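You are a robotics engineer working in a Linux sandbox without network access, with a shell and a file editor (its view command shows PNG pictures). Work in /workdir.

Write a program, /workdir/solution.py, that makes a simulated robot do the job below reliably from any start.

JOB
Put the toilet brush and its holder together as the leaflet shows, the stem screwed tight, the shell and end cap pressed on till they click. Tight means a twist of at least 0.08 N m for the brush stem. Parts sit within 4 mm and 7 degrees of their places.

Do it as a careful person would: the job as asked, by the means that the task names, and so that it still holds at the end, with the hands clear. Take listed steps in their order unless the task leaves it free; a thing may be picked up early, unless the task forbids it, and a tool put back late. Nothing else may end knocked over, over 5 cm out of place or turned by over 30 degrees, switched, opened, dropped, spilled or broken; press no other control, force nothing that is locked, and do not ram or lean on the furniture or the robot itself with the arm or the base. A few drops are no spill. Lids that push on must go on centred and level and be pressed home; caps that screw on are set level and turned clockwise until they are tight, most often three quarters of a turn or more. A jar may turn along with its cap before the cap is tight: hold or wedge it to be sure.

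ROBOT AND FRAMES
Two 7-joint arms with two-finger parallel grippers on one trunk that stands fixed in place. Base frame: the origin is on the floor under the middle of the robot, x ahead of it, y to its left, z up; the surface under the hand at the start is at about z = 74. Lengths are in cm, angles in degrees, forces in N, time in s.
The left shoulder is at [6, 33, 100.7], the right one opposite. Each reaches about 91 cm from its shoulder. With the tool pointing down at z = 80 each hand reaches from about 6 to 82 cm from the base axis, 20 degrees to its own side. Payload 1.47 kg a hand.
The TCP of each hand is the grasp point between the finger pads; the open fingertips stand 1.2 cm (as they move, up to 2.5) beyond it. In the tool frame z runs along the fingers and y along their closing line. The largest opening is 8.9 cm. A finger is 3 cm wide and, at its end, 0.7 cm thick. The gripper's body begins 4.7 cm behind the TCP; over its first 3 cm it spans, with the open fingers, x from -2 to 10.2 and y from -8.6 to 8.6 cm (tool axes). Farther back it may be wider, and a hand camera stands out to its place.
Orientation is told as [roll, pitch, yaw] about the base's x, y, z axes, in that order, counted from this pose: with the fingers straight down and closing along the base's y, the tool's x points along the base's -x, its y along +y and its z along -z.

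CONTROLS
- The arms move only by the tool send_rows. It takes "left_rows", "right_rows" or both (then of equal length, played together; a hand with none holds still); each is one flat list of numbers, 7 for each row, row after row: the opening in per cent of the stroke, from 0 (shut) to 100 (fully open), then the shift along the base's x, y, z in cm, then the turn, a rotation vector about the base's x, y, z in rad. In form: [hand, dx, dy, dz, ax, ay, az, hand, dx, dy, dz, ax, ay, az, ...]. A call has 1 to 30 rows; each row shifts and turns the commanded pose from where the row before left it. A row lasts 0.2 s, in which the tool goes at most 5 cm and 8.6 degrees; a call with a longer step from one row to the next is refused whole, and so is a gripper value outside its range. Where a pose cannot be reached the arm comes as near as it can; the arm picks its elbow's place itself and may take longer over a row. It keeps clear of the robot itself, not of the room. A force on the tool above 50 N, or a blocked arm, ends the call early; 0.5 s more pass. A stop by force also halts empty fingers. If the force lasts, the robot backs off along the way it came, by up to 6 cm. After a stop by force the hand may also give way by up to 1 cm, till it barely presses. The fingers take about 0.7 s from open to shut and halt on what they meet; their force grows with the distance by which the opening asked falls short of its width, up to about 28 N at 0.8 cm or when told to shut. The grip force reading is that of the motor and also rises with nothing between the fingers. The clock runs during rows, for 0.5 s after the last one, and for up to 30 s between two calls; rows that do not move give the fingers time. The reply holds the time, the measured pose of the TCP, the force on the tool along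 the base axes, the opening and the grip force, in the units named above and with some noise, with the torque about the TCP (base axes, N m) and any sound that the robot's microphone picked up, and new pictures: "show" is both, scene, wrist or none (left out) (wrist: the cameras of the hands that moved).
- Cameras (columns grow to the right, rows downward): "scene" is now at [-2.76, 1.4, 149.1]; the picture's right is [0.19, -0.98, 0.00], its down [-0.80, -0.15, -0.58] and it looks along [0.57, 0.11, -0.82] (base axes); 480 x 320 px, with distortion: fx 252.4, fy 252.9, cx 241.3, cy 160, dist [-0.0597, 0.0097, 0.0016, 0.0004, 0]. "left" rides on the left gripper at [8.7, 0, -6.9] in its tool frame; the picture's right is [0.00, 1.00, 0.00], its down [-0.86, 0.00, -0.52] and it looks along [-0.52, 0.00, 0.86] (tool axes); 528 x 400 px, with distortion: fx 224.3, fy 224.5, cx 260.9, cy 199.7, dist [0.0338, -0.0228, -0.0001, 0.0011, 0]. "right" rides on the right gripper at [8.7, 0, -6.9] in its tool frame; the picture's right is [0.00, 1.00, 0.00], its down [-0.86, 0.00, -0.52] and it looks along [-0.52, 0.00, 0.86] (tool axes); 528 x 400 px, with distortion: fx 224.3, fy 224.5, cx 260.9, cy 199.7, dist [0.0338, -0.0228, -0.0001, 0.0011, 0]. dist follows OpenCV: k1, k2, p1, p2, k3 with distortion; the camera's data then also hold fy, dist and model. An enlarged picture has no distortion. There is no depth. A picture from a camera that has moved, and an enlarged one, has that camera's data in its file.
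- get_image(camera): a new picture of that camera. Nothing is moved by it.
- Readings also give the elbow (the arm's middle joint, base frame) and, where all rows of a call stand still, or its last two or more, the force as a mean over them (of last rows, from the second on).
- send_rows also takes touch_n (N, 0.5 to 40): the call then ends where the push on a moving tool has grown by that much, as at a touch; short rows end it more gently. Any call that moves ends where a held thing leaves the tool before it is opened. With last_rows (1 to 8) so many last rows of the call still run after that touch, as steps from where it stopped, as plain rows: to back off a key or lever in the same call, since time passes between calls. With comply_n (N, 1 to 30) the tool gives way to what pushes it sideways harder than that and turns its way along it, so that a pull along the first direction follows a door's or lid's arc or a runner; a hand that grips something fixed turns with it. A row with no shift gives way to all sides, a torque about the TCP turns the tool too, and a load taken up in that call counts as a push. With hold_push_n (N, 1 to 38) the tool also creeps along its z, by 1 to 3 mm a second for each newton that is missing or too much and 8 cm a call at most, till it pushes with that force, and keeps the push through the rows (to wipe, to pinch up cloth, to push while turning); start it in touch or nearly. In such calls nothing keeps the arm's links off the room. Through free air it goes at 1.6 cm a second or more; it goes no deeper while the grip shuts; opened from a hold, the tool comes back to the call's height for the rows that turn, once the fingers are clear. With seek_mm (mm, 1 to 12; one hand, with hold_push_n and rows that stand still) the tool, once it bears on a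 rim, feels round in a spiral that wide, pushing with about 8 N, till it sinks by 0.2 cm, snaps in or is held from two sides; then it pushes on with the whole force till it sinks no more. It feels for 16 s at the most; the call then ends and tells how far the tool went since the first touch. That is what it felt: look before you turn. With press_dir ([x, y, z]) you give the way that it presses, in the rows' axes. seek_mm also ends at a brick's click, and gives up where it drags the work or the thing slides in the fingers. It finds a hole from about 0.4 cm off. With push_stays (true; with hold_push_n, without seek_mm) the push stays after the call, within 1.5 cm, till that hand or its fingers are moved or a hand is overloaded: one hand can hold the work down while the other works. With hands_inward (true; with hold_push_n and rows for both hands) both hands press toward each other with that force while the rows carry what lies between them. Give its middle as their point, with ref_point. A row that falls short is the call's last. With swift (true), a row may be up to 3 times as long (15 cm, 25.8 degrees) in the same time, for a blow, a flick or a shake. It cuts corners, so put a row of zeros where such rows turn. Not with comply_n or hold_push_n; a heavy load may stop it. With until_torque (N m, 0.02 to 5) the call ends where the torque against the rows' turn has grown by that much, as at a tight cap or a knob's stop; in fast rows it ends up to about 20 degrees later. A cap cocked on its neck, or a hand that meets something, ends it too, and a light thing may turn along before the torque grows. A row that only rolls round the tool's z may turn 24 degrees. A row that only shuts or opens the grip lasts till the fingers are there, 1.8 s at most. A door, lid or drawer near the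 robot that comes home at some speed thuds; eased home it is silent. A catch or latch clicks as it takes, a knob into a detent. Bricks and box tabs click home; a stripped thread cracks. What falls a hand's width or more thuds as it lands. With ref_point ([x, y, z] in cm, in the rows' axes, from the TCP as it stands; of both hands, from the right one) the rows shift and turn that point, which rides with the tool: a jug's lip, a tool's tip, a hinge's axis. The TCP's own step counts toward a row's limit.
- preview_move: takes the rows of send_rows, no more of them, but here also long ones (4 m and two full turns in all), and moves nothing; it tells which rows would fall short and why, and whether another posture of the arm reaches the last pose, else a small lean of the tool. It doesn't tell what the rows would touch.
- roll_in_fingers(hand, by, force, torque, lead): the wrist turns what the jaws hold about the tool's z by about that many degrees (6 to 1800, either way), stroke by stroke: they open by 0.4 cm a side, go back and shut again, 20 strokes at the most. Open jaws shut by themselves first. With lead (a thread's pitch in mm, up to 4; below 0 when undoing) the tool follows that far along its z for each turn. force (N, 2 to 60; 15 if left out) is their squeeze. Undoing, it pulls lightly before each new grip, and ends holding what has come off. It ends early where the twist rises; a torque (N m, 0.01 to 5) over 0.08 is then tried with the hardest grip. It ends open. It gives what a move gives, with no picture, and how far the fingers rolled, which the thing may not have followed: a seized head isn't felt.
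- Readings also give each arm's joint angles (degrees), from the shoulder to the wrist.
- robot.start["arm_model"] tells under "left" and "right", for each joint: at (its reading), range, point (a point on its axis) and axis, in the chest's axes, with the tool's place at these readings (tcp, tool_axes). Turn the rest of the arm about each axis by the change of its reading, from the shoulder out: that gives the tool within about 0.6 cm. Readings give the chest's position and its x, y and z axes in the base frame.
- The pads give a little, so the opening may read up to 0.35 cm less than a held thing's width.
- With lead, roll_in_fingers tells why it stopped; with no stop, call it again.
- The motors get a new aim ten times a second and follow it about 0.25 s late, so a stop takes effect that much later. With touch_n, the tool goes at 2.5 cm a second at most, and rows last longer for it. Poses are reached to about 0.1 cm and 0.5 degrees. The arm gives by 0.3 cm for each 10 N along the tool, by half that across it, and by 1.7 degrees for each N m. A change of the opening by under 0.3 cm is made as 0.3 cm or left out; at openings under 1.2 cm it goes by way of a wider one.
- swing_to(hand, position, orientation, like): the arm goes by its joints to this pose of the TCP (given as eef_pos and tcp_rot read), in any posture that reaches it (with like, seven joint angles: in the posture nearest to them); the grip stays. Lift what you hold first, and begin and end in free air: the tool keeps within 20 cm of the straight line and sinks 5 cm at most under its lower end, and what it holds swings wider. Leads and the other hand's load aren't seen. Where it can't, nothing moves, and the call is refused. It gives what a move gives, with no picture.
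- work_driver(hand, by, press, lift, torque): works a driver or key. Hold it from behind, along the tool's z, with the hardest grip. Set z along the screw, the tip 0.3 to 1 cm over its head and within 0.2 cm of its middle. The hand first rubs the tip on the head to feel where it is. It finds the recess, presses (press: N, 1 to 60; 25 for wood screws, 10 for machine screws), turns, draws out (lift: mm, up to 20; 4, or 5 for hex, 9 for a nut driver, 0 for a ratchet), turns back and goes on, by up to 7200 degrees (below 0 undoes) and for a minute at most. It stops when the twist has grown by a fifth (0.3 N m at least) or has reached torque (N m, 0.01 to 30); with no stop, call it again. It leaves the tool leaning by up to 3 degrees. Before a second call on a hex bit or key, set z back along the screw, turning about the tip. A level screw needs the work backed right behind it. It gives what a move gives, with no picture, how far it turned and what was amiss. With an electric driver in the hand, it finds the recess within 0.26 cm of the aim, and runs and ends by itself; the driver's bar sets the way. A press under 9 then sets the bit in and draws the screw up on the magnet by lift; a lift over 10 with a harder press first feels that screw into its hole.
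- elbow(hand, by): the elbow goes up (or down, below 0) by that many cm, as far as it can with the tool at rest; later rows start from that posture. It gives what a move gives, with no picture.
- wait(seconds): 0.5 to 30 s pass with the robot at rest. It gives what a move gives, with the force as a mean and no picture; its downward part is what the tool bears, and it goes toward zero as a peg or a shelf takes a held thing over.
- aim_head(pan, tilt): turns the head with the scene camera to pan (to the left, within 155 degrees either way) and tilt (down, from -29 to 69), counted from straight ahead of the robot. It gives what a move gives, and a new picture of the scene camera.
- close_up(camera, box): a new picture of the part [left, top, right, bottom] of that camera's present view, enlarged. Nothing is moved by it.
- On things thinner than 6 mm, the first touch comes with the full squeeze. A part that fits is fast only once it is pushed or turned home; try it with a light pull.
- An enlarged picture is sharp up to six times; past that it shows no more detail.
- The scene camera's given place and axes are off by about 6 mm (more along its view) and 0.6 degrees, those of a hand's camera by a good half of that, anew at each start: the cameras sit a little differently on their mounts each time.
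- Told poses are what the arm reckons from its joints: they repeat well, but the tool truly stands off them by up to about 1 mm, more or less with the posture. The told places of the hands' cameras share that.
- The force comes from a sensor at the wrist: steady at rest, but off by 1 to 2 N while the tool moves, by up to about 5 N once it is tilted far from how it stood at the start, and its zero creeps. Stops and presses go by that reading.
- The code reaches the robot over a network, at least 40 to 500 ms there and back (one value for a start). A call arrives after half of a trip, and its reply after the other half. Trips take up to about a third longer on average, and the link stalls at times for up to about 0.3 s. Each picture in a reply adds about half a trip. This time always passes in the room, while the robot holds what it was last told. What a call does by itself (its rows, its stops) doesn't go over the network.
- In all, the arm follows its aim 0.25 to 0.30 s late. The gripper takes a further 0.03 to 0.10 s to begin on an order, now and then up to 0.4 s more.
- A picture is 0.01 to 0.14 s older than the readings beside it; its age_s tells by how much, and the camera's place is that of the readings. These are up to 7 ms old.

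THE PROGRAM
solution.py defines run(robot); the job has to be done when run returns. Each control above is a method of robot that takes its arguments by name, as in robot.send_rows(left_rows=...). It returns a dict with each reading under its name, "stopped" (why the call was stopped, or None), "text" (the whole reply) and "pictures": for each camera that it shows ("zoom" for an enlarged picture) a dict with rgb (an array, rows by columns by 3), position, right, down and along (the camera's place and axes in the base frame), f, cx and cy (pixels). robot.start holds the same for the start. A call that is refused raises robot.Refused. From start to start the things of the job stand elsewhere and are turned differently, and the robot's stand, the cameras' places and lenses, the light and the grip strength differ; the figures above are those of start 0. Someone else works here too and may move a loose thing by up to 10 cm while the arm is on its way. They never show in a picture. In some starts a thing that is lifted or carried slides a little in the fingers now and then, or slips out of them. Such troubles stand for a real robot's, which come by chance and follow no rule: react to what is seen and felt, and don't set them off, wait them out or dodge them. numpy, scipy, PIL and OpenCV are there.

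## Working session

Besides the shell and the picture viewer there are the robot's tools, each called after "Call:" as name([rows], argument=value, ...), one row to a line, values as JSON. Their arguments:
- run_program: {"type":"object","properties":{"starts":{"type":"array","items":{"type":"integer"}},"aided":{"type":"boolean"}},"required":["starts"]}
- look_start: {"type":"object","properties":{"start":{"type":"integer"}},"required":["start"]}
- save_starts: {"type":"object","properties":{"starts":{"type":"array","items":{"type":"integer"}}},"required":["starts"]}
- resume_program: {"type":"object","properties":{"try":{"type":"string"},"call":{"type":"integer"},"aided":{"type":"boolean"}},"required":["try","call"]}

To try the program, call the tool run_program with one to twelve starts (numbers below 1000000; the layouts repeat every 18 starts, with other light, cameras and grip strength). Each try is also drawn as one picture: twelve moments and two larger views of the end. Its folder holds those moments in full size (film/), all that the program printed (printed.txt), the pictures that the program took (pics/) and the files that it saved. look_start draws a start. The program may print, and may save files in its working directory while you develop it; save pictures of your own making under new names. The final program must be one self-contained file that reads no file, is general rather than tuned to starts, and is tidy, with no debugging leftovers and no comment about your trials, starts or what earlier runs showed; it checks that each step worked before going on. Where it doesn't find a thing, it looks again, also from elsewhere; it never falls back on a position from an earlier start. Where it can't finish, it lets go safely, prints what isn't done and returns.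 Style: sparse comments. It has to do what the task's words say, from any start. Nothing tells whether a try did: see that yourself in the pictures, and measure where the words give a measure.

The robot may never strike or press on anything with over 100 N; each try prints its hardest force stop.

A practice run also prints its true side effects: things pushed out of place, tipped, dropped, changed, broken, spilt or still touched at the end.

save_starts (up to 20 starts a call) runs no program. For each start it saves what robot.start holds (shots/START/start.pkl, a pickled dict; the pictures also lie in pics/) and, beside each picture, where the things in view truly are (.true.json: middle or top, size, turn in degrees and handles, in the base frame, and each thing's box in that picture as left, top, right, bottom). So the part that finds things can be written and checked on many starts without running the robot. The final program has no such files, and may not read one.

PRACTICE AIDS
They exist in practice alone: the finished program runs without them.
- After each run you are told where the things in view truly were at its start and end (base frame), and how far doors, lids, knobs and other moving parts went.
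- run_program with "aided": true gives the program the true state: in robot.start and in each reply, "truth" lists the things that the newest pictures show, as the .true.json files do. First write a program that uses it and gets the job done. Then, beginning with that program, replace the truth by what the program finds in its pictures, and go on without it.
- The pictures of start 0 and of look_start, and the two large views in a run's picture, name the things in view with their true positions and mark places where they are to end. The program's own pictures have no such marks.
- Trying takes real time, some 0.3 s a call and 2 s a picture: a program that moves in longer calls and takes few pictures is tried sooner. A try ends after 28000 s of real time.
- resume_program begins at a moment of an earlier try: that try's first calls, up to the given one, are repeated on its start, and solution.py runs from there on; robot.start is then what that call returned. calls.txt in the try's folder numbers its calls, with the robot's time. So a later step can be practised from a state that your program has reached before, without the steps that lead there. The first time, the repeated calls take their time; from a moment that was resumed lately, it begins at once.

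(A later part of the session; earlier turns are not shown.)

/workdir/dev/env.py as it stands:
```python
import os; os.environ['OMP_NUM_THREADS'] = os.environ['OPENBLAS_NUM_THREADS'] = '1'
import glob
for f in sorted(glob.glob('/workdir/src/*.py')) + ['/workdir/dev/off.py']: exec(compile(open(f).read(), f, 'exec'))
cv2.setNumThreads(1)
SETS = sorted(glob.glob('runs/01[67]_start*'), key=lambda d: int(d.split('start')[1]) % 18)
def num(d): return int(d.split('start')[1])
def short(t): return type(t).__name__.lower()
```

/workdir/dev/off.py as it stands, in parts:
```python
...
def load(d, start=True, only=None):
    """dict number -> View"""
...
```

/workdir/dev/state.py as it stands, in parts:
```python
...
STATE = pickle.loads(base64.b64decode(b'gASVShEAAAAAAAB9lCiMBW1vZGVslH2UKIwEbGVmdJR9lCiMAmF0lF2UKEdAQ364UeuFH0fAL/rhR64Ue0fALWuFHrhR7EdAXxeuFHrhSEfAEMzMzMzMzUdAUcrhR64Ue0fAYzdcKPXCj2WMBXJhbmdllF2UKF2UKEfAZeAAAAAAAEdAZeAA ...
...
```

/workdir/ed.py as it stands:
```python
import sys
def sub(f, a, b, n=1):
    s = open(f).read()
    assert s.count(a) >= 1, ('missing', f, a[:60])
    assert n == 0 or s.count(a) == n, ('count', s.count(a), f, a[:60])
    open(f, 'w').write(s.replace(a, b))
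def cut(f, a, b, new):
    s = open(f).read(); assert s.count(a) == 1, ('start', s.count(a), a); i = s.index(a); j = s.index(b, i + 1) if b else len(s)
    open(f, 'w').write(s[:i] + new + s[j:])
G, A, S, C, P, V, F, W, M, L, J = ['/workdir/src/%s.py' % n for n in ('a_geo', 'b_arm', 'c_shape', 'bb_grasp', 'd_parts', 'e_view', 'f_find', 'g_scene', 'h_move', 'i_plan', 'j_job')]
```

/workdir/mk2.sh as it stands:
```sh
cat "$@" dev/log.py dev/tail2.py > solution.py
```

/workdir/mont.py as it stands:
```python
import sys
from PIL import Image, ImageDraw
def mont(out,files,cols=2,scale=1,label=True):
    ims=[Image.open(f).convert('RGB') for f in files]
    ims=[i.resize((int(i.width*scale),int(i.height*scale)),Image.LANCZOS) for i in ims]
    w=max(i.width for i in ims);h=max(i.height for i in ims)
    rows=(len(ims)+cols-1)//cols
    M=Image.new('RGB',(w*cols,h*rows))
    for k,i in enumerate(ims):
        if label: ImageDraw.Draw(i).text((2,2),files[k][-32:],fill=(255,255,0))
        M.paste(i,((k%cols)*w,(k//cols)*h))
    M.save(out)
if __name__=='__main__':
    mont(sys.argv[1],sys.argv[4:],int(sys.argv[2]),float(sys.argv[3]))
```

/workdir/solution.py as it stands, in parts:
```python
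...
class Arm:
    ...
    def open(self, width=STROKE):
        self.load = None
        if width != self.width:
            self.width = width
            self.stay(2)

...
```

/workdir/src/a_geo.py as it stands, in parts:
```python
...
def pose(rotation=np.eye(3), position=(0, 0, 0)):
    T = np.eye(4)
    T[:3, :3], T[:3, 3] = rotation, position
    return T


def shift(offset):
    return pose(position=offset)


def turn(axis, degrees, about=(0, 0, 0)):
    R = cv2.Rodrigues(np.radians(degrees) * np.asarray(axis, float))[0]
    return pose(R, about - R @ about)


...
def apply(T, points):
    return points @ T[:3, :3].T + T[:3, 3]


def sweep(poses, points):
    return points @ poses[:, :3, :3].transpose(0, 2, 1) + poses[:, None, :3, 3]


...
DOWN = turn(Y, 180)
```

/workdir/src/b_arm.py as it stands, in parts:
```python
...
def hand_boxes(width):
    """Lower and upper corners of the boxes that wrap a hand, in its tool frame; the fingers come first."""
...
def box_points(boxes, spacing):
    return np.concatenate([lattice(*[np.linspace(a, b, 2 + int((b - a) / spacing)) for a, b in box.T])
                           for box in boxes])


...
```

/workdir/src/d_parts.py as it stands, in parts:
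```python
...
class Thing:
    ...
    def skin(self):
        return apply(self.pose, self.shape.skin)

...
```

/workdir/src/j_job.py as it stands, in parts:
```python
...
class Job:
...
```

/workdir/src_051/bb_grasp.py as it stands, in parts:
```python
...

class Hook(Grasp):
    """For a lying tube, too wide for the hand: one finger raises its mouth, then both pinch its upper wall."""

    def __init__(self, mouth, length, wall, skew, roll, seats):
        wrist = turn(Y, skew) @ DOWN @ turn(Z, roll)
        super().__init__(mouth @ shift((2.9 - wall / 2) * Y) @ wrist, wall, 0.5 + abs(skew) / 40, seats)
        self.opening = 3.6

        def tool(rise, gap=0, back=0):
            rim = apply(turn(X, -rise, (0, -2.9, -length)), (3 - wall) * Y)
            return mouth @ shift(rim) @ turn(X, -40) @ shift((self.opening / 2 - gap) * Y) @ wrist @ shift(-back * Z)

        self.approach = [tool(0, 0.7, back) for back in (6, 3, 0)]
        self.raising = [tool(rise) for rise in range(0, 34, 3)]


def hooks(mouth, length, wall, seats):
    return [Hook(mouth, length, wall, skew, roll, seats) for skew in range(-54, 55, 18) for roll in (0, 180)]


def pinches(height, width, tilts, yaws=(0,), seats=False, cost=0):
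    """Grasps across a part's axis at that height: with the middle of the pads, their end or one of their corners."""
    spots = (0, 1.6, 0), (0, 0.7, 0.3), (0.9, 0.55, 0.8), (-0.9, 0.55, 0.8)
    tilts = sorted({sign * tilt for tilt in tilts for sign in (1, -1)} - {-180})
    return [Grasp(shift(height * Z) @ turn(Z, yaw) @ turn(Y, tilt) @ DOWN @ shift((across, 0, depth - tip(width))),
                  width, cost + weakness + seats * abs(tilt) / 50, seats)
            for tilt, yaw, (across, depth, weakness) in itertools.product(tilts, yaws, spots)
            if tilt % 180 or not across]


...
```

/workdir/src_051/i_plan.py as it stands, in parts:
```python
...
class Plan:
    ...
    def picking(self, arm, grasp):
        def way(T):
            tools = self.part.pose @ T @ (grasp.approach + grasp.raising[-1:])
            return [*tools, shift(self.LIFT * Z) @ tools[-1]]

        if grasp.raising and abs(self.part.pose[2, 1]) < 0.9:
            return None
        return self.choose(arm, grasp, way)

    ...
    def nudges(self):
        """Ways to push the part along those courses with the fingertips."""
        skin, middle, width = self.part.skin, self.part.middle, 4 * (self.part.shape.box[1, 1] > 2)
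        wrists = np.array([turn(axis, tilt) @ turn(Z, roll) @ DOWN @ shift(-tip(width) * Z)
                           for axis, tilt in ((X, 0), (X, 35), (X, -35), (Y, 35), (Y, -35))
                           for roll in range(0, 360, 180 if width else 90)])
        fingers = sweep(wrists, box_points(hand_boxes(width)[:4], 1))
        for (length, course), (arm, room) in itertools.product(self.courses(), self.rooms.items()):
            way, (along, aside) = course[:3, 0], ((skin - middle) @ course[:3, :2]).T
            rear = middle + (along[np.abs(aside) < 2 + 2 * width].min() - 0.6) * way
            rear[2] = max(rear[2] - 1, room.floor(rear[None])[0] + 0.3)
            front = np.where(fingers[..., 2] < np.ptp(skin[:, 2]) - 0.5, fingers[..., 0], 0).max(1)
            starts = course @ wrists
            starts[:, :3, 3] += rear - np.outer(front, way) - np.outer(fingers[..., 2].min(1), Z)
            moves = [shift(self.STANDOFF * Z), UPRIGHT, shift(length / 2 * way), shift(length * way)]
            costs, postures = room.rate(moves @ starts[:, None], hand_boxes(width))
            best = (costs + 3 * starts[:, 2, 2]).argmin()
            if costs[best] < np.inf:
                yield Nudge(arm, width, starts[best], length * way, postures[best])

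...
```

Call:
run_program(starts=[1066,1067,1068,1069,1070,1071,1072,1073,1074,1075], aided=false)

```text
start 1066: the program ran to its end; ended at 439 s after 359 calls; force stops 0; side effects: none; picture: runs/054_start1066/film.png
truly, at the start (base frame, cm): holder foot middle [55.6, 22.2, 74.9], turned -150.0 degrees; drip cup middle [47.6, 46.9, 79.6], turned 74.0 degrees; brush head middle [63.5, 4.4, 80.9], turned 140.0 degrees; splash guard middle [37.4, 14.5, 75.2], turned 131.0 degrees; handle grip middle [53.4, -19.9, 79.0], turned -84.0 degrees; holder shell middle [73.1, 55.4, 76.9], turned -99.0 degrees; brush stem middle [57.6, -16.7, 83.0], turned -86.0 degrees; end cap middle [54.7, 32.5, 75.0], turned -55.0 degrees; brush parts board middle [47.2, -11.9, 75.6], turned -86.0 degrees; cistern block box middle [61.0, -28.5, 78.1], turned -86.0 degrees; cistern block box middle [70.0, -28.0, 78.1], turned -96.0 degrees; yellow display tray left front ear middle [56.1, -43.9, 74.1], turned to 0.0 degrees (shut 90.0, open 0.0); yellow display tray left inner wall middle [65.5, -38.1, 74.1], turned to 0.0 degrees (shut 90.0, open 0.0); yellow display tray left wall top middle [65.5, -41.0, 74.1], turned to 0.0 degrees (shut 90.0, open 0.0)
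truly, at the end (base frame, cm): holder foot middle [55.6, 22.2, 74.9], turned -150.0 degrees; drip cup middle [47.6, 46.9, 79.6], turned 74.0 degrees; brush head middle [63.5, 4.4, 80.9], turned 140.0 degrees; splash guard middle [37.4, 14.5, 75.2], turned 131.0 degrees; handle grip middle [53.4, -19.9, 79.0], turned -84.0 degrees; holder shell middle [79.0, 54.7, 79.2], turned -103.0 degrees; brush stem middle [57.6, -16.7, 83.0], turned -86.0 degrees; end cap middle [54.7, 32.5, 75.0], turned -55.0 degrees; holder parts board middle [46.0, 51.1, 74.5], turned -76.0 degrees; cistern block box middle [61.0, -28.5, 78.1], turned -86.0 degrees; yellow display tray left front ear middle [56.1, -43.9, 74.1], turned to 0.0 degrees (shut 90.0, open 0.0)
truly, parts that move: yellow display tray left front ear turns from 90 (shut) to 0 (open) degrees: 0 at the start, 0 to 0 on the way, 0 at the end; yellow display tray left inner wall turns from 90 (shut) to 0 (open) degrees: 0 at the start, 0 to 0 on the way, 0 at the end; yellow display tray left wall top turns from 90 (shut) to 0 (open) degrees: 0 at the start, 0 to 0 on the way, 0 at the end; yellow display tray left outer wall turns from 90 (shut) to 0 (open) degrees: 0 at the start, 0 to 0 on the way, 0 at the end
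shell: it slipped out of the fingers
shell: it had to be pushed to a freer spot
shell: it had to be pushed to a freer spot
shell: it had to be pushed to a freer spot
shell: it had to be pushed to a freer spot
shell: it had to be pushed to a freer spot
shell: it had to be pushed to a freer spot
shell: it had to be pushed to a freer spot
shell: it had to be pushed to a freer spot
shell: it had to be pushed to a freer spot
shell: it had to be pushed to a freer spot
shell: it had to be pushed to a freer spot
Stopped: the shell could not be put in its place.
Not done. These are not in their places: shell, cup, head, guard, stem, grip, cap.

start 1067: the program ran to its end; ended at 685 s after 453 calls; force stops 0; side effects: none; picture: runs/054_start1067/film.png
truly, at the start (base frame, cm): holder foot middle [56.7, 25.1, 74.9], turned 66.0 degrees; drip cup middle [58.0, 60.5, 79.6], turned -104.0 degrees; brush head middle [62.8, -10.3, 81.7], turned 39.0 degrees; splash guard middle [69.9, 49.9, 76.0], turned -98.0 degrees; handle grip middle [65.8, 9.3, 78.2], turned 122.0 degrees; holder shell middle [45.7, 45.9, 77.2], turned 93.0 degrees; brush stem middle [68.1, -10.0, 83.0], turned -90.0 degrees; end cap middle [69.5, -5.8, 75.8], turned -32.0 degrees; brush parts board middle [58.1, -4.5, 75.6], turned -90.0 degrees
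truly, at the end (base frame, cm): holder foot middle [56.8, 24.9, 74.9], turned 69.0 degrees; drip cup middle [56.8, 24.9, 81.7], turned -113.0 degrees; brush head middle [56.8, 24.8, 84.2], turned 69.0 degrees; splash guard middle [56.8, 24.8, 87.0], turned -113.0 degrees; handle grip middle [56.9, 24.8, 101.3], turned 151.0 degrees; holder shell middle [56.8, 24.9, 80.1], turned -111.0 degrees; brush stem middle [56.8, 24.8, 98.3], turned 12.0 degrees; end cap middle [56.9, 24.8, 106.6], turned 57.0 degrees
truly, parts that move: yellow display tray left front ear turns from 90 (shut) to 0 (open) degrees: 0 at the start, 0 to 0 on the way, 0 at the end; yellow display tray left inner wall turns from 90 (shut) to 0 (open) degrees: 0 at the start, 0 to 0 on the way, 0 at the end; yellow display tray left wall top turns from 90 (shut) to 0 (open) degrees: 0 at the start, 0 to 0 on the way, 0 at the end; yellow display tray left outer wall turns from 90 (shut) to 0 (open) degrees: 0 at the start, 0 to 0 on the way, 0 at the end; yellow display tray left back ear turns from 90 (shut) to 0 (open) degrees: 0 at the start, 0 to 0 on the way, 0 at the end; yellow display tray front wall turns from 90 (shut) to 0 (open) degrees: 0 at the start, 0 to 0 on the way, 0 at the end
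The brush and its holder are put together.

start 1068: the program ran to its end; ended at 726 s after 485 calls; force stops 0; side effects: none; picture: runs/054_start1068/film.png
truly, at the start (base frame, cm): holder foot middle [59.7, 25.2, 74.9], turned -95.0 degrees; drip cup middle [50.2, 52.6, 79.6], turned -95.0 degrees; brush head middle [42.7, 21.3, 80.9], turned 37.0 degrees; splash guard middle [39.2, 33.5, 75.2], turned 115.0 degrees; handle grip middle [59.1, -5.0, 79.0], turned 33.0 degrees; holder shell middle [54.0, 40.6, 77.5], turned 171.0 degrees; brush stem middle [61.6, -15.2, 83.0], turned -91.0 degrees; end cap middle [49.7, 4.4, 75.0], turned -34.0 degrees; brush parts board middle [51.7, -9.5, 75.6], turned -91.0 degrees; holder parts board middle [50.2, 52.6, 74.5], turned -95.0 degrees; cistern block box middle [66.0, -28.5, 78.1], turned -86.0 degrees; cistern block box middle [75.0, -28.0, 78.1], turned -96.0 degrees; brush leaflet middle [82.0, 20.6, 87.3], turned -82.0 degrees
truly, at the end (base frame, cm): holder foot middle [59.9, 24.9, 74.9], turned -91.0 degrees; drip cup middle [59.8, 24.9, 81.7], turned 87.0 degrees; brush head middle [59.8, 24.9, 84.2], turned 88.0 degrees; splash guard middle [59.8, 24.9, 87.0], turned 88.0 degrees; handle grip middle [59.8, 24.9, 101.3], turned 49.0 degrees; holder shell middle [59.9, 24.9, 80.1], turned 89.0 degrees; brush stem middle [59.8, 24.9, 98.3], turned -108.0 degrees; end cap middle [59.8, 24.9, 106.6], turned 158.0 degrees; holder parts board middle [50.2, 52.6, 74.5], turned -95.0 degrees; cistern block box middle [66.0, -28.5, 78.1], turned -86.0 degrees; yellow display tray left front ear middle [61.1, -43.9, 74.1], turned to 0.0 degrees (shut 90.0, open 0.0)
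truly, parts that move: yellow display tray left front ear turns from 90 (shut) to 0 (open) degrees: 0 at the start, 0 to 0 on the way, 0 at the end; yellow display tray left inner wall turns from 90 (shut) to 0 (open) degrees: 0 at the start, 0 to 0 on the way, 0 at the end; yellow display tray left wall top turns from 90 (shut) to 0 (open) degrees: 0 at the start, 0 to 0 on the way, 0 at the end; yellow display tray front wall turns from 90 (shut) to 0 (open) degrees: 0 at the start, 0 to 0 on the way, 0 at the end; yellow display tray left outer wall turns from 90 (shut) to 0 (open) degrees: 0 at the start, 0 to 0 on the way, 0 at the end; yellow display tray left back ear turns from 90 (shut) to 0 (open) degrees: 0 at the start, 0 to 0 on the way, 0 at the end
The brush and its holder are put together.

start 1069: the program ran to its end; ended at 824 s after 511 calls; force stops 0; side effects: none; picture: runs/054_start1069/film.png
truly, at the start (base frame, cm): holder foot middle [51.0, 17.6, 74.9], turned -15.0 degrees; drip cup middle [48.8, 47.6, 79.6], turned -43.0 degrees; brush head middle [40.3, -20.2, 81.7], turned -22.0 degrees; splash guard middle [35.8, 42.1, 75.7], turned -62.0 degrees; handle grip middle [40.0, 17.2, 78.2], turned 123.0 degrees; holder shell middle [59.1, 34.8, 77.3], turned -33.0 degrees; brush stem middle [61.6, -17.6, 83.0], turned -88.0 degrees; end cap middle [61.3, 9.0, 75.0], turned 167.0 degrees; brush parts board middle [51.4, -12.5, 75.6], turned -88.0 degrees; cistern block box middle [66.0, -28.5, 78.1], turned -86.0 degrees; cistern block box middle [75.0, -28.0, 78.1], turned -96.0 degrees; holder parts board middle [52.1, 49.0, 74.5], turned -91.0 degrees
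truly, at the end (base frame, cm): holder foot middle [50.7, 17.6, 74.9], turned -12.0 degrees; drip cup middle [50.7, 17.6, 81.7], turned -13.0 degrees; brush head middle [50.7, 17.5, 84.2], turned -11.0 degrees; splash guard middle [50.8, 17.6, 87.0], turned 167.0 degrees; handle grip middle [50.7, 17.5, 101.3], turned -147.0 degrees; holder shell middle [50.7, 17.6, 80.1], turned -11.0 degrees; brush stem middle [50.7, 17.5, 98.3], turned 34.0 degrees; end cap middle [50.7, 17.5, 106.6], turned 121.0 degrees; holder parts board middle [52.1, 49.0, 74.5], turned -91.0 degrees; cistern block box middle [66.0, -28.5, 78.1], turned -86.0 degrees; yellow display tray left front ear middle [61.1, -43.9, 74.1], turned to 0.0 degrees (shut 90.0, open 0.0)
truly, parts that move: yellow display tray left front ear turns from 90 (shut) to 0 (open) degrees: 0 at the start, 0 to 0 on the way, 0 at the end; yellow display tray left inner wall turns from 90 (shut) to 0 (open) degrees: 0 at the start, 0 to 0 on the way, 0 at the end; yellow display tray left wall top turns from 90 (shut) to 0 (open) degrees: 0 at the start, 0 to 0 on the way, 0 at the end; yellow display tray left outer wall turns from 90 (shut) to 0 (open) degrees: 0 at the start, 0 to 0 on the way, 0 at the end; yellow display tray front wall turns from 90 (shut) to 0 (open) degrees: 0 at the start, 0 to 0 on the way, 0 at the end; yellow display tray left back ear turns from 90 (shut) to 0 (open) degrees: 0 at the start, 0 to 0 on the way, 0 at the end
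stem: it is not tight yet
The brush and its holder are put together.

start 1070: the program ran to its end; ended at 588 s after 447 calls; force stops 0; side effects: none; picture: runs/054_start1070/film.png
truly, at the start (base frame, cm): holder foot middle [48.1, 22.9, 74.9], turned -126.0 degrees; drip cup middle [38.7, 54.3, 79.6], turned 91.0 degrees; brush head middle [36.1, -6.7, 81.7], turned -120.0 degrees; splash guard middle [45.4, 39.2, 75.7], turned 126.0 degrees; handle grip middle [26.9, 0.6, 79.0], turned -29.0 degrees; holder shell middle [66.8, 56.6, 76.9], turned 127.0 degrees; brush stem middle [49.4, -6.0, 83.0], turned -99.0 degrees; end cap middle [62.5, -1.0, 75.0], turned -47.0 degrees; brush leaflet middle [68.6, 25.8, 87.3], turned -90.0 degrees; holder parts board middle [41.5, 51.6, 74.5], turned -87.0 degrees; brush parts board middle [40.4, 1.0, 75.6], turned -99.0 degrees; cistern block box middle [56.0, -23.5, 78.1], turned -86.0 degrees; cistern block box middle [65.0, -23.0, 78.1], turned -96.0 degrees
truly, at the end (base frame, cm): holder foot middle [48.1, 22.9, 74.9], turned -126.0 degrees; drip cup middle [48.1, 22.9, 81.7], turned 53.0 degrees; brush head middle [48.1, 22.9, 84.2], turned -126.0 degrees; splash guard middle [48.1, 22.9, 87.0], turned 55.0 degrees; handle grip middle [48.1, 22.9, 101.3], turned 22.0 degrees; holder shell middle [48.1, 22.9, 80.1], turned 55.0 degrees; brush stem middle [48.1, 22.9, 98.3], turned -77.0 degrees; end cap middle [48.1, 22.9, 106.6], turned 21.0 degrees; yellow display tray left front ear middle [51.1, -38.9, 74.1], turned to 0.0 degrees (shut 90.0, open 0.0); cistern block box middle [56.0, -23.5, 78.1], turned -86.0 degrees; holder parts board middle [41.5, 51.6, 74.5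], turned -87.0 degrees; yellow display tray front wall middle [51.0, -53.0, 74.1], turned to 0.0 degrees (shut 90.0, open 0.0); yellow display tray left wall top middle [60.5, -36.0, 74.1], turned to 0.0 degrees (shut 90.0, open 0.0); yellow display tray left inner wall middle [60.5, -33.1, 74.1], turned to 0.0 degrees (shut 90.0, open 0.0); yellow display tray left outer wall middle [60.5, -39.0, 74.1], turned to 0.0 degrees (shut 90.0, open 0.0)
truly, parts that move: yellow display tray left inner wall turns from 90 (shut) to 0 (open) degrees: 0 at the start, 0 to 0 on the way, 0 at the end; yellow display tray left front ear turns from 90 (shut) to 0 (open) degrees: 0 at the start, 0 to 0 on the way, 0 at the end; yellow display tray left wall top turns from 90 (shut) to 0 (open) degrees: 0 at the start, 0 to 0 on the way, 0 at the end; yellow display tray left outer wall turns from 90 (shut) to 0 (open) degrees: 0 at the start, 0 to 0 on the way, 0 at the end; yellow display tray left back ear turns from 90 (shut) to 0 (open) degrees: 0 at the start, 0 to 0 on the way, 0 at the end; yellow display tray front wall turns from 90 (shut) to 0 (open) degrees: 0 at the start, 0 to 0 on the way, 0 at the end
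The brush and its holder are put together.

start 1071: the program ran to its end; ended at 1083 s after 644 calls; force stops 0; side effects: none; picture: runs/054_start1071/film.png
truly, at the start (base frame, cm): holder foot middle [41.2, 16.5, 74.9], turned 122.0 degrees; drip cup middle [39.5, 50.9, 79.6], turned 122.0 degrees; brush head middle [29.7, 5.8, 80.9], turned 13.0 degrees; splash guard middle [25.7, 54.4, 75.9], turned 177.0 degrees; handle grip middle [57.3, -20.9, 79.0], turned 74.0 degrees; holder shell middle [58.1, 54.6, 77.5], turned -19.0 degrees; brush stem middle [52.8, -17.1, 83.0], turned -91.0 degrees; end cap middle [32.9, 32.4, 75.0], turned 39.0 degrees; brush parts board middle [42.9, -11.4, 75.6], turned -91.0 degrees; brush leaflet middle [73.3, 23.6, 87.3], turned -95.0 degrees; cistern block box middle [56.0, -28.5, 78.1], turned -86.0 degrees; holder parts board middle [42.3, 50.6, 74.5], turned -79.0 degrees; cistern block box middle [65.0, -28.0, 78.1], turned -96.0 degrees
truly, at the end (base frame, cm): holder foot middle [41.1, 16.4, 74.9], turned 121.0 degrees; drip cup middle [41.1, 16.4, 81.7], turned 119.0 degrees; brush head middle [41.1, 16.3, 84.2], turned 120.0 degrees; splash guard middle [41.2, 16.4, 87.0], turned 118.0 degrees; handle grip middle [41.2, 16.3, 101.3], turned 142.0 degrees; holder shell middle [41.1, 16.4, 80.1], turned -60.0 degrees; brush stem middle [41.1, 16.3, 98.3], turned 35.0 degrees; end cap middle [41.1, 16.3, 106.6], turned -117.0 degrees; cistern block box middle [56.0, -28.5, 78.1], turned -86.0 degrees; yellow display tray left front ear middle [51.1, -43.9, 74.1], turned to 0.0 degrees (shut 90.0, open 0.0); holder parts board middle [42.3, 50.6, 74.5], turned -79.0 degrees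; yellow display tray left inner wall middle [60.5, -38.1, 74.1], turned to 0.0 degrees (shut 90.0, open 0.0); cistern block box middle [65.0, -28.0, 78.1], turned -96.0 degrees; yellow display tray left wall top middle [60.5, -41.0, 74.1], turned to 0.0 degrees (shut 90.0, open 0.0); brush parts board middle [42.9, -11.4, 75.6], turned -91.0 degrees; yellow display tray left outer wall middle [60.5, -44.0, 74.1], turned to 0.0 degrees (shut 90.0, open 0.0)
truly, parts that move: yellow display tray left inner wall turns from 90 (shut) to 0 (open) degrees: 0 at the start, 0 to 0 on the way, 0 at the end; yellow display tray left front ear turns from 90 (shut) to 0 (open) degrees: 0 at the start, 0 to 0 on the way, 0 at the end; yellow display tray left wall top turns from 90 (shut) to 0 (open) degrees: 0 at the start, 0 to 0 on the way, 0 at the end; yellow display tray left outer wall turns from 90 (shut) to 0 (open) degrees: 0 at the start, 0 to 0 on the way, 0 at the end; yellow display tray left back ear turns from 90 (shut) to 0 (open) degrees: 0 at the start, 0 to 0 on the way, 0 at the end
cup: it slipped out of the fingers
stem: it slipped out of the fingers
stem: it had to be pushed to a freer spot
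The brush and its holder are put together.

start 1072: the program ran to its end; ended at 717 s after 515 calls; force stops 0; side effects: none; picture: runs/054_start1072/film.png
truly, at the start (base frame, cm): holder foot middle [52.3, 9.0, 74.9], turned -85.0 degrees; drip cup middle [46.7, 36.5, 79.6], turned 100.0 degrees; brush head middle [38.9, 13.9, 80.9], turned -16.0 degrees; splash guard middle [33.5, 24.2, 75.6], turned -91.0 degrees; handle grip middle [63.7, 4.9, 78.2], turned -174.0 degrees; holder shell middle [55.9, 43.8, 77.7], turned -143.0 degrees; brush stem middle [58.0, -19.1, 83.0], turned -85.0 degrees; end cap middle [63.9, -32.2, 75.0], turned -165.0 degrees; brush parts board middle [47.6, -14.6, 75.6], turned -85.0 degrees; cistern block box middle [61.0, -38.5, 78.1], turned -86.0 degrees; cistern block box middle [70.0, -38.0, 78.1], turned -96.0 degrees; holder parts board middle [45.1, 39.7, 74.5], turned -82.0 degrees; yellow display tray left inner wall middle [65.5, -48.1, 74.1], turned to 0.0 degrees (shut 90.0, open 0.0); brush leaflet middle [77.8, 7.8, 87.3], turned -89.0 degrees; yellow display tray left front ear middle [56.1, -53.9, 74.1], turned to 0.0 degrees (shut 90.0, open 0.0); yellow display tray left wall top middle [65.5, -51.0, 74.1], turned to 0.0 degrees (shut 90.0, open 0.0)
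truly, at the end (base frame, cm): holder foot middle [52.6, 8.7, 74.9], turned -80.0 degrees; drip cup middle [52.7, 8.6, 81.7], turned 99.0 degrees; brush head middle [52.6, 8.7, 84.2], turned -80.0 degrees; splash guard middle [52.6, 8.7, 87.0], turned -81.0 degrees; handle grip middle [52.6, 8.7, 101.3], turned 119.0 degrees; holder shell middle [52.6, 8.7, 80.1], turned 100.0 degrees; brush stem middle [52.6, 8.7, 98.3], turned 45.0 degrees; end cap middle [52.6, 8.7, 106.6], turned -74.0 degrees; cistern block box middle [61.0, -38.5, 78.1], turned -86.0 degrees; bleach ticket middle [53.6, 72.2, 77.1], turned -90.0 degrees; brush parts board middle [47.6, -14.6, 75.6], turned -85.0 degrees
truly, parts that move: yellow display tray left inner wall turns from 90 (shut) to 0 (open) degrees: 0 at the start, 0 to 0 on the way, 0 at the end; yellow display tray left front ear turns from 90 (shut) to 0 (open) degrees: 0 at the start, 0 to 0 on the way, 0 at the end; yellow display tray left wall top turns from 90 (shut) to 0 (open) degrees: 0 at the start, 0 to 0 on the way, 0 at the end; yellow display tray left outer wall turns from 90 (shut) to 0 (open) degrees: 0 at the start, 0 to 0 on the way, 0 at the end; yellow display tray left back ear turns from 90 (shut) to 0 (open) degrees: 0 at the start, 0 to 0 on the way, 0 at the end
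stem: it is not tight yet
The brush and its holder are put together.

start 1073: the program ran to its end; ended at 669 s after 537 calls; force stops 0; side effects: none; picture: runs/054_start1073/film.png
truly, at the start (base frame, cm): holder foot middle [49.5, 17.7, 74.9], turned 18.0 degrees; drip cup middle [47.1, 45.9, 79.6], turned -81.0 degrees; brush head middle [41.9, 2.3, 80.9], turned 166.0 degrees; splash guard middle [59.9, 51.7, 76.0], turned 36.0 degrees; handle grip middle [36.6, 15.2, 78.2], turned -89.0 degrees; holder shell middle [55.3, 32.3, 77.2], turned 128.0 degrees; brush stem middle [58.5, -19.5, 83.0], turned -90.0 degrees; end cap middle [50.5, -8.5, 75.8], turned 1.0 degrees; brush parts board middle [48.5, -14.0, 75.6], turned -90.0 degrees; holder parts board middle [47.1, 45.9, 74.5], turned -81.0 degrees
truly, at the end (base frame, cm): holder foot middle [49.5, 17.7, 74.9], turned 18.0 degrees; drip cup middle [49.4, 17.7, 81.7], turned -163.0 degrees; brush head middle [49.5, 17.7, 84.2], turned -161.0 degrees; splash guard middle [49.5, 17.6, 87.0], turned 16.0 degrees; handle grip middle [49.5, 17.7, 101.3], turned -47.0 degrees; holder shell middle [49.5, 17.7, 80.1], turned -161.0 degrees; brush stem middle [49.5, 17.7, 98.3], turned -71.0 degrees; end cap middle [49.5, 17.7, 106.6], turned 23.0 degrees; cistern block box middle [61.0, -33.5, 78.1], turned -86.0 degrees; holder parts board middle [47.1, 45.9, 74.5], turned -81.0 degrees; yellow display tray left front ear middle [56.1, -48.9, 74.1], turned to 0.0 degrees (shut 90.0, open 0.0); bleach ticket middle [53.6, 77.2, 77.1], turned -90.0 degrees; brush parts board middle [48.5, -14.0, 75.6], turned -90.0 degrees
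truly, parts that move: yellow display tray left front ear turns from 90 (shut) to 0 (open) degrees: 0 at the start, 0 to 0 on the way, 0 at the end; yellow display tray left inner wall turns from 90 (shut) to 0 (open) degrees: 0 at the start, 0 to 0 on the way, 0 at the end; yellow display tray left wall top turns from 90 (shut) to 0 (open) degrees: 0 at the start, 0 to 0 on the way, 0 at the end; yellow display tray left outer wall turns from 90 (shut) to 0 (open) degrees: 0 at the start, 0 to 0 on the way, 0 at the end; yellow display tray left back ear turns from 90 (shut) to 0 (open) degrees: 0 at the start, 0 to 0 on the way, 0 at the end
cup: it slipped out of the fingers
cup: it slipped out of the fingers
The brush and its holder are put together.

start 1074: the program ran to its end; ended at 753 s after 499 calls; force stops 0; side effects: none; picture: runs/054_start1074/film.png
truly, at the start (base frame, cm): holder foot middle [48.5, 15.3, 74.9], turned -134.0 degrees; drip cup middle [45.2, 42.7, 79.6], turned -20.0 degrees; brush head middle [41.4, 1.3, 75.0], turned 17.0 degrees; splash guard middle [51.0, 52.5, 76.0], turned 1.0 degrees; handle grip middle [53.8, -21.6, 79.0], turned -81.0 degrees; holder shell middle [31.6, 28.2, 76.9], turned -160.0 degrees; brush stem middle [49.6, -23.8, 83.0], turned -93.0 degrees; end cap middle [32.3, 17.3, 75.0], turned 84.0 degrees; brush parts board middle [39.9, -17.7, 75.6], turned -93.0 degrees; cistern block box middle [56.0, -33.5, 78.1], turned -86.0 degrees; brush leaflet middle [73.3, 17.3, 87.3], turned -90.0 degrees; cistern block box middle [65.0, -33.0, 78.1], turned -96.0 degrees; yellow display tray left front ear middle [51.1, -48.9, 74.1], turned to 0.0 degrees (shut 90.0, open 0.0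); yellow display tray left inner wall middle [60.5, -43.1, 74.1], turned to 0.0 degrees (shut 90.0, open 0.0); yellow display tray left wall top middle [60.5, -46.0, 74.1], turned to 0.0 degrees (shut 90.0, open 0.0); holder parts board middle [41.2, 45.3, 74.5], turned -94.0 degrees
truly, at the end (base frame, cm): holder foot middle [48.4, 14.9, 74.9], turned -129.0 degrees; drip cup middle [48.4, 14.9, 81.7], turned 51.0 degrees; brush head middle [48.5, 15.0, 84.2], turned -128.0 degrees; splash guard middle [48.5, 14.9, 87.0], turned 51.0 degrees; handle grip middle [48.5, 15.0, 101.3], turned -66.0 degrees; holder shell middle [48.4, 14.9, 80.1], turned 52.0 degrees; brush stem middle [48.5, 15.0, 98.3], turned -72.0 degrees; end cap middle [48.5, 15.0, 106.6], turned 106.0 degrees; cistern block box middle [56.0, -33.5, 78.1], turned -86.0 degrees; brush parts board middle [39.9, -17.7, 75.6], turned -93.0 degrees; yellow display tray left front ear middle [51.1, -48.9, 74.1], turned to 0.0 degrees (shut 90.0, open 0.0); holder parts board middle [41.2, 45.3, 74.5], turned -94.0 degrees; bleach ticket middle [48.6, 77.2, 77.1], turned -90.0 degrees; cistern block box middle [65.0, -33.0, 78.1], turned -96.0 degrees; small toilet cleaner bottle middle [61.5, 70.1, 82.9], turned 78.0 degrees; yellow display tray left inner wall middle [60.5, -43.1, 74.1], turned to 0.0 degrees (shut 90.0, open 0.0)
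truly, parts that move: yellow display tray left front ear turns from 90 (shut) to 0 (open) degrees: 0 at the start, 0 to 0 on the way, 0 at the end; yellow display tray left inner wall turns from 90 (shut) to 0 (open) degrees: 0 at the start, 0 to 0 on the way, 0 at the end; yellow display tray left wall top turns from 90 (shut) to 0 (open) degrees: 0 at the start, 0 to 0 on the way, 0 at the end; yellow display tray left outer wall turns from 90 (shut) to 0 (open) degrees: 0 at the start, 0 to 0 on the way, 0 at the end; yellow display tray left back ear turns from 90 (shut) to 0 (open) degrees: 0 at the start, 0 to 0 on the way, 0 at the end
stem: it is not tight yet
The brush and its holder are put together.

start 1075: the program ran to its end; ended at 615 s after 437 calls; force stops 1, the hardest at 50 N; side effects: none; picture: runs/054_start1075/film.png
truly, at the start (base frame, cm): holder foot middle [49.5, 22.5, 74.9], turned 1.0 degrees; drip cup middle [38.8, 52.1, 79.6], turned -92.0 degrees; brush head middle [39.5, 7.9, 80.9], turned 49.0 degrees; splash guard middle [32.9, 34.4, 75.2], turned 33.0 degrees; handle grip middle [49.7, 6.9, 78.2], turned -68.0 degrees; holder shell middle [54.8, 50.5, 77.6], turned 74.0 degrees; brush stem middle [55.6, -18.6, 83.0], turned -89.0 degrees; end cap middle [59.5, 2.1, 75.0], turned -98.0 degrees; holder parts board middle [38.8, 52.1, 74.5], turned -92.0 degrees; brush parts board middle [45.5, -13.3, 75.6], turned -89.0 degrees; brush leaflet middle [74.5, 21.1, 87.3], turned -85.0 degrees; cistern block box middle [56.0, -28.5, 78.1], turned -86.0 degrees; cistern block box middle [65.0, -28.0, 78.1], turned -96.0 degrees
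truly, at the end (base frame, cm): holder foot middle [49.7, 23.3, 74.9], turned 5.0 degrees; drip cup middle [49.7, 23.3, 81.7], turned -177.0 degrees; brush head middle [49.8, 23.4, 84.2], turned 3.0 degrees; splash guard middle [49.8, 23.3, 87.0], turned 3.0 degrees; handle grip middle [49.8, 23.4, 101.3], turned -1.0 degrees; holder shell middle [49.7, 23.3, 80.1], turned -175.0 degrees; brush stem middle [49.8, 23.4, 98.3], turned 49.0 degrees; end cap middle [49.8, 23.4, 106.6], turned -75.0 degrees; cistern block box middle [56.0, -28.5, 78.1], turned -86.0 degrees; holder parts board middle [38.8, 52.1, 74.5], turned -92.0 degrees; yellow display tray left front ear middle [51.1, -43.9, 74.1], turned to 0.0 degrees (shut 90.0, open 0.0); yellow display tray left inner wall middle [60.5, -38.1, 74.1], turned to 0.0 degrees (shut 90.0, open 0.0); cistern block box middle [65.0, -28.0, 78.1], turned -96.0 degrees; brush parts board middle [45.5, -13.3, 75.6], turned -89.0 degrees; yellow display tray left wall top middle [60.5, -41.0, 74.1], turned to 0.0 degrees (shut 90.0, open 0.0); yellow display tray left outer wall middle [60.5, -44.0, 74.1], turned to 0.0 degrees (shut 90.0, open 0.0)
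truly, parts that move: yellow display tray left inner wall turns from 90 (shut) to 0 (open) degrees: 0 at the start, 0 to 0 on the way, 0 at the end; yellow display tray left front ear turns from 90 (shut) to 0 (open) degrees: 0 at the start, 0 to 0 on the way, 0 at the end; yellow display tray left wall top turns from 90 (shut) to 0 (open) degrees: 0 at the start, 0 to 0 on the way, 0 at the end; yellow display tray left outer wall turns from 90 (shut) to 0 (open) degrees: 0 at the start, 0 to 0 on the way, 0 at the end; yellow display tray front wall turns from 90 (shut) to 0 (open) degrees: 0 at the start, 0 to 0 on the way, 0 at the end; yellow display tray left back ear turns from 90 (shut) to 0 (open) degrees: 0 at the start, 0 to 0 on the way, 0 at the end
The brush and its holder are put together.
```

```bash
cd /workdir; cp -r src src_054; cp solution.py dev/final_054.py; python3 - <<'E'
import glob,re,os,json
from mont import mont
R='runs/054_start1066'
calls=[l.split() for l in open(R+'/calls.txt')]
pc=[int(c[0]) for c in calls if c[3] in('close_up','get_image','aim_head')]
fs=sorted([f for f in glob.glob(R+'/pics/*.png') if not os.path.basename(f).startswith('000')],key=lambda f:int(os.path.basename(f).split('_')[0]))
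print(''.join({'send_rows':'r','swing_to':'s','close_up':'c'}.get(c[3],'o')+('|%s '%c[0] if int(c[0])%20==0 else '') for c in calls))
sel=[]
for c,f in zip(pc,fs):
    p=json.load(open(f[:-4]+'.json'))['position']
    if c>45 and p[0]>55: sel.append(f); print(c,f[-14:],p)
mont('pics/m1.png',sel[:12],4,0.6)
E
```

```text
ossrorossrorossroros|20 srsssrorosssorossror|40 ossrccccccccccccrsss|60 srcccrrrrrrrssssrrcc|80 cccccccccccccccccccr|100 ssrcccrrrssrrccccccc|120 ccrssrcccrrrssrrcccc|140 cccccrsssrcccrrrsssr|160 rcccccccccrsssrcccrr|180 rsssrrcccccccccrsssr|200 cccrrrsssrrccccccccc|220 rsssrcccrrrsssrrcccc|240 cccccrsssrcccrrrsssr|260 rcccccccccrsssrcccrr|280 rsssrrcccccccccrsssr|300 cccrrrsssrrccccccccc|320 rssrcccrrrssrrcccccc|340 cccrsssrcccrrrsssrr
63 s/075_zoom.png [57.5, 48.84, 89.0]
104 s/122_zoom.png [90.05, 55.18, 98.79]
127 s/147_zoom.png [89.51, 53.86, 98.91]
151 s/174_zoom.png [88.85, 52.23, 98.74]
176 s/201_zoom.png [88.69, 50.82, 98.87]
201 s/228_zoom.png [88.6, 52.2, 98.79]
226 s/255_zoom.png [88.37, 51.71, 98.91]
251 s/282_zoom.png [87.9, 50.47, 98.84]
276 s/309_zoom.png [88.15, 52.53, 98.79]
301 s/335_zoom.png [87.84, 51.69, 98.78]
325 s/361_zoom.png [88.35, 54.45, 98.91]
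349 s/386_zoom.png [87.51, 52.07, 98.83]
```

View /workdir/runs/054_start1066/film.png

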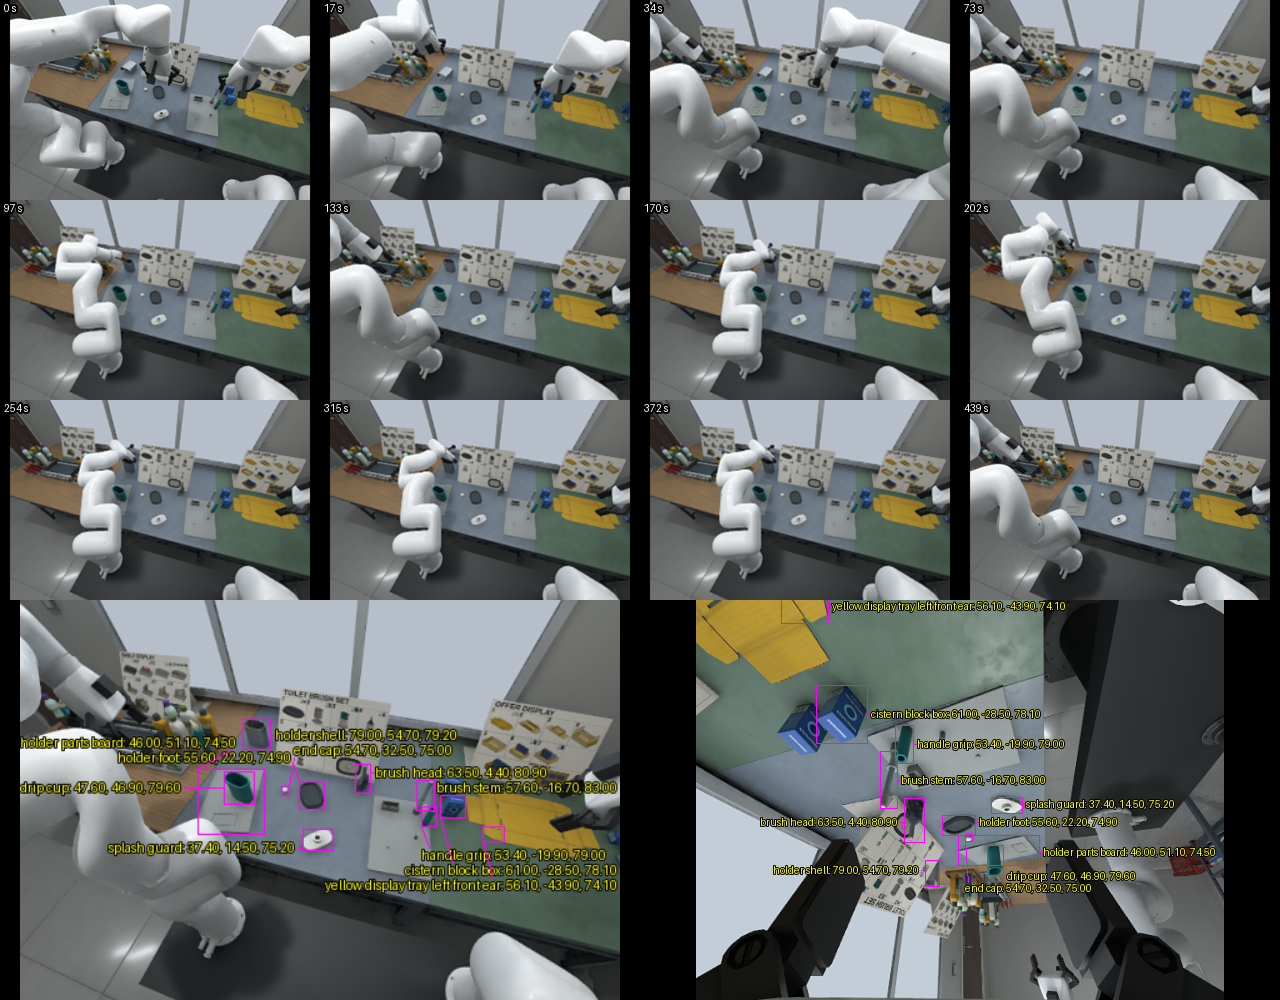

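View /workdir/pics/m1.png

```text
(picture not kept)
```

```bash
cd /workdir; diff -rq src src_054; cat > /tmp/e.py <<'E'
from ed import *
cut(C, 'class Hook(Grasp):', 'def pinches', '''class Hook(Grasp):
    """For a tube that lies, or stands far off: one finger tips it by its mouth, then both pinch its wall."""

    def __init__(self, mouth, length, wall, seats, stands, skew, roll):
        wrist = turn(Y, skew) @ DOWN @ turn(Z, roll)
        super().__init__(mouth @ shift((2.9 - wall / 2) * Y) @ wrist, wall, 0.5 + 3 * stands + abs(skew) / 40, seats)
        self.opening = 3.6
        self.upward = mouth[:3, 2 if stands else 1]

        def tool(rise, gap=0, back=0):
            rim = apply(turn(X, -rise, (0, 2.9 if stands else -2.9, -length)), (3 - wall) * Y)
            return mouth @ shift(rim) @ turn(X, -40) @ shift((self.opening / 2 - gap) * Y) @ wrist @ shift(-back * Z)

        self.approach = [tool(0, 0.7, back) for back in (6, 3, 0)]
        self.raising = [tool(rise) for rise in range(0, 34, 3)]


def hooks(mouth, length, wall, seats):
    return [Hook(mouth, length, wall, seats, *way)
            for way in itertools.product((False, True), range(-54, 55, 18), (0, 180))]


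''')
sub(L, "if grasp.raising and abs(self.part.pose[2, 1]) < 0.9:", "if grasp.raising and self.part.pose[2, :3] @ grasp.upward < 0.9:")
sub(L, '''        fingers = sweep(wrists, box_points(hand_boxes(width)[:4], 1))
''', '''        hand = box_points(hand_boxes(width), 1)
        wrists[:, 2, 3] -= sweep(wrists, hand)[..., 2].min(1)
        ahead, _, above = sweep(wrists, hand).transpose(2, 0, 1)
''')
sub(L, '''            front = np.where(fingers[..., 2] < np.ptp(skin[:, 2]) - 0.5, fingers[..., 0], 0).max(1)
''', '''            front = np.where(rear[2] + above < skin[:, 2].max() + 0.3, ahead, 0).max(1)
''')
sub(L, "rear - np.outer(front, way) - np.outer(fingers[..., 2].min(1), Z)", "rear - np.outer(front, way)")
E
PYTHONPATH=. python3 /tmp/e.py; cat > dev/y5.py <<'E'
_whole = run
def run(robot):
    pics = {}
    for side in ('left', 'right'): pics.update(robot.get_image(camera=side)['pictures'])
    robot.start.update(robot.wait(seconds=0.5)); robot.start['pictures'] = pics; robot.start['arm_model'] = STATE['model']
    Job.ORDER = Job.ORDER[:2]
    _whole(robot)
E
bash mk2.sh src/*.py dev/state.py dev/y5.py; cat dev/t13.py; grep -l nudging dev/t*.py
```

```text
exec(open('dev/env.py').read()); exec(open('dev/fake.py').read()); exec(open('dev/dbg.py').read())
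def setup(L, name):
    d = [d for d in SETS if num(d) % 18 == L][0]
    job = fake_job(d); sc = job.scene
    poses, sc.clutter = pickle.load(open(f'dev/scene{L}.pkl', 'rb'))
    for n, t in sc.things.items(): t.pose = poses[n]
    for n in job.ORDER[:job.ORDER.index(name)]:
        p = sc.things[n]; p.pose = UPRIGHT; p.pose = sc.seat(p); sc.mounted.append(p)
    return job, sc, sc.things[name]
def why(sc, room, way, boxes):
    way = np.array(way); bulk = boxes + (boxes[:, 0, 2] < -3)[:, None, None] * [[-0.4], [0.4]]
    q, c = room.chain.reach(way)
    hit = {t.name: round(float(box_distance(bulk, way, t.skin).min()), 1) for t in sc.found if box_distance(bulk, way, t.skin).min() < .3}
    return f'floor {room.floor_gap(sweep(way, box_points(boxes, 2.5))).min():.1f} stretch {room.chain.stretch(way).max():.1f} box {box_distance(bulk, way, room.points)} {hit} ik {c.max():.1f} link {room.link_gap(q).min():.1f}'
if __name__ == '__main__':
  for L in map(int, sys.argv[2:]):
    job, sc, part = setup(L, sys.argv[1]); plan = Plan(sc, part); print('layout', L, part.middle, part.pose[:3, 2])
    if part.name == 'shell':
        for g in part.grasps:
            if g.raising:
                for T in part.turns:
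                    tools = part.pose @ T @ (g.approach + g.raising[-1:])
                    if tools[0, 2, 2] < 0: print('  ', g.seats, tools[2, :3, 3], why(sc, plan.rooms[job.arms[0]], [*tools, shift(4 * Z) @ tools[-1]], g.boxes()))
    else:
        for g, arm in itertools.product(part.grasps, job.arms):
            c = plan.picking(arm, g)
            if c: print('  ', arm.side, g.seats, g.cost, g.tool[:3, 3], g.tool[:3, 2], round(c.cost, 2), bool(plan.seating(arm, g)), arm.side == 'right' and bool(plan.passing(arm, g, 1)))
dev/t21.py
```

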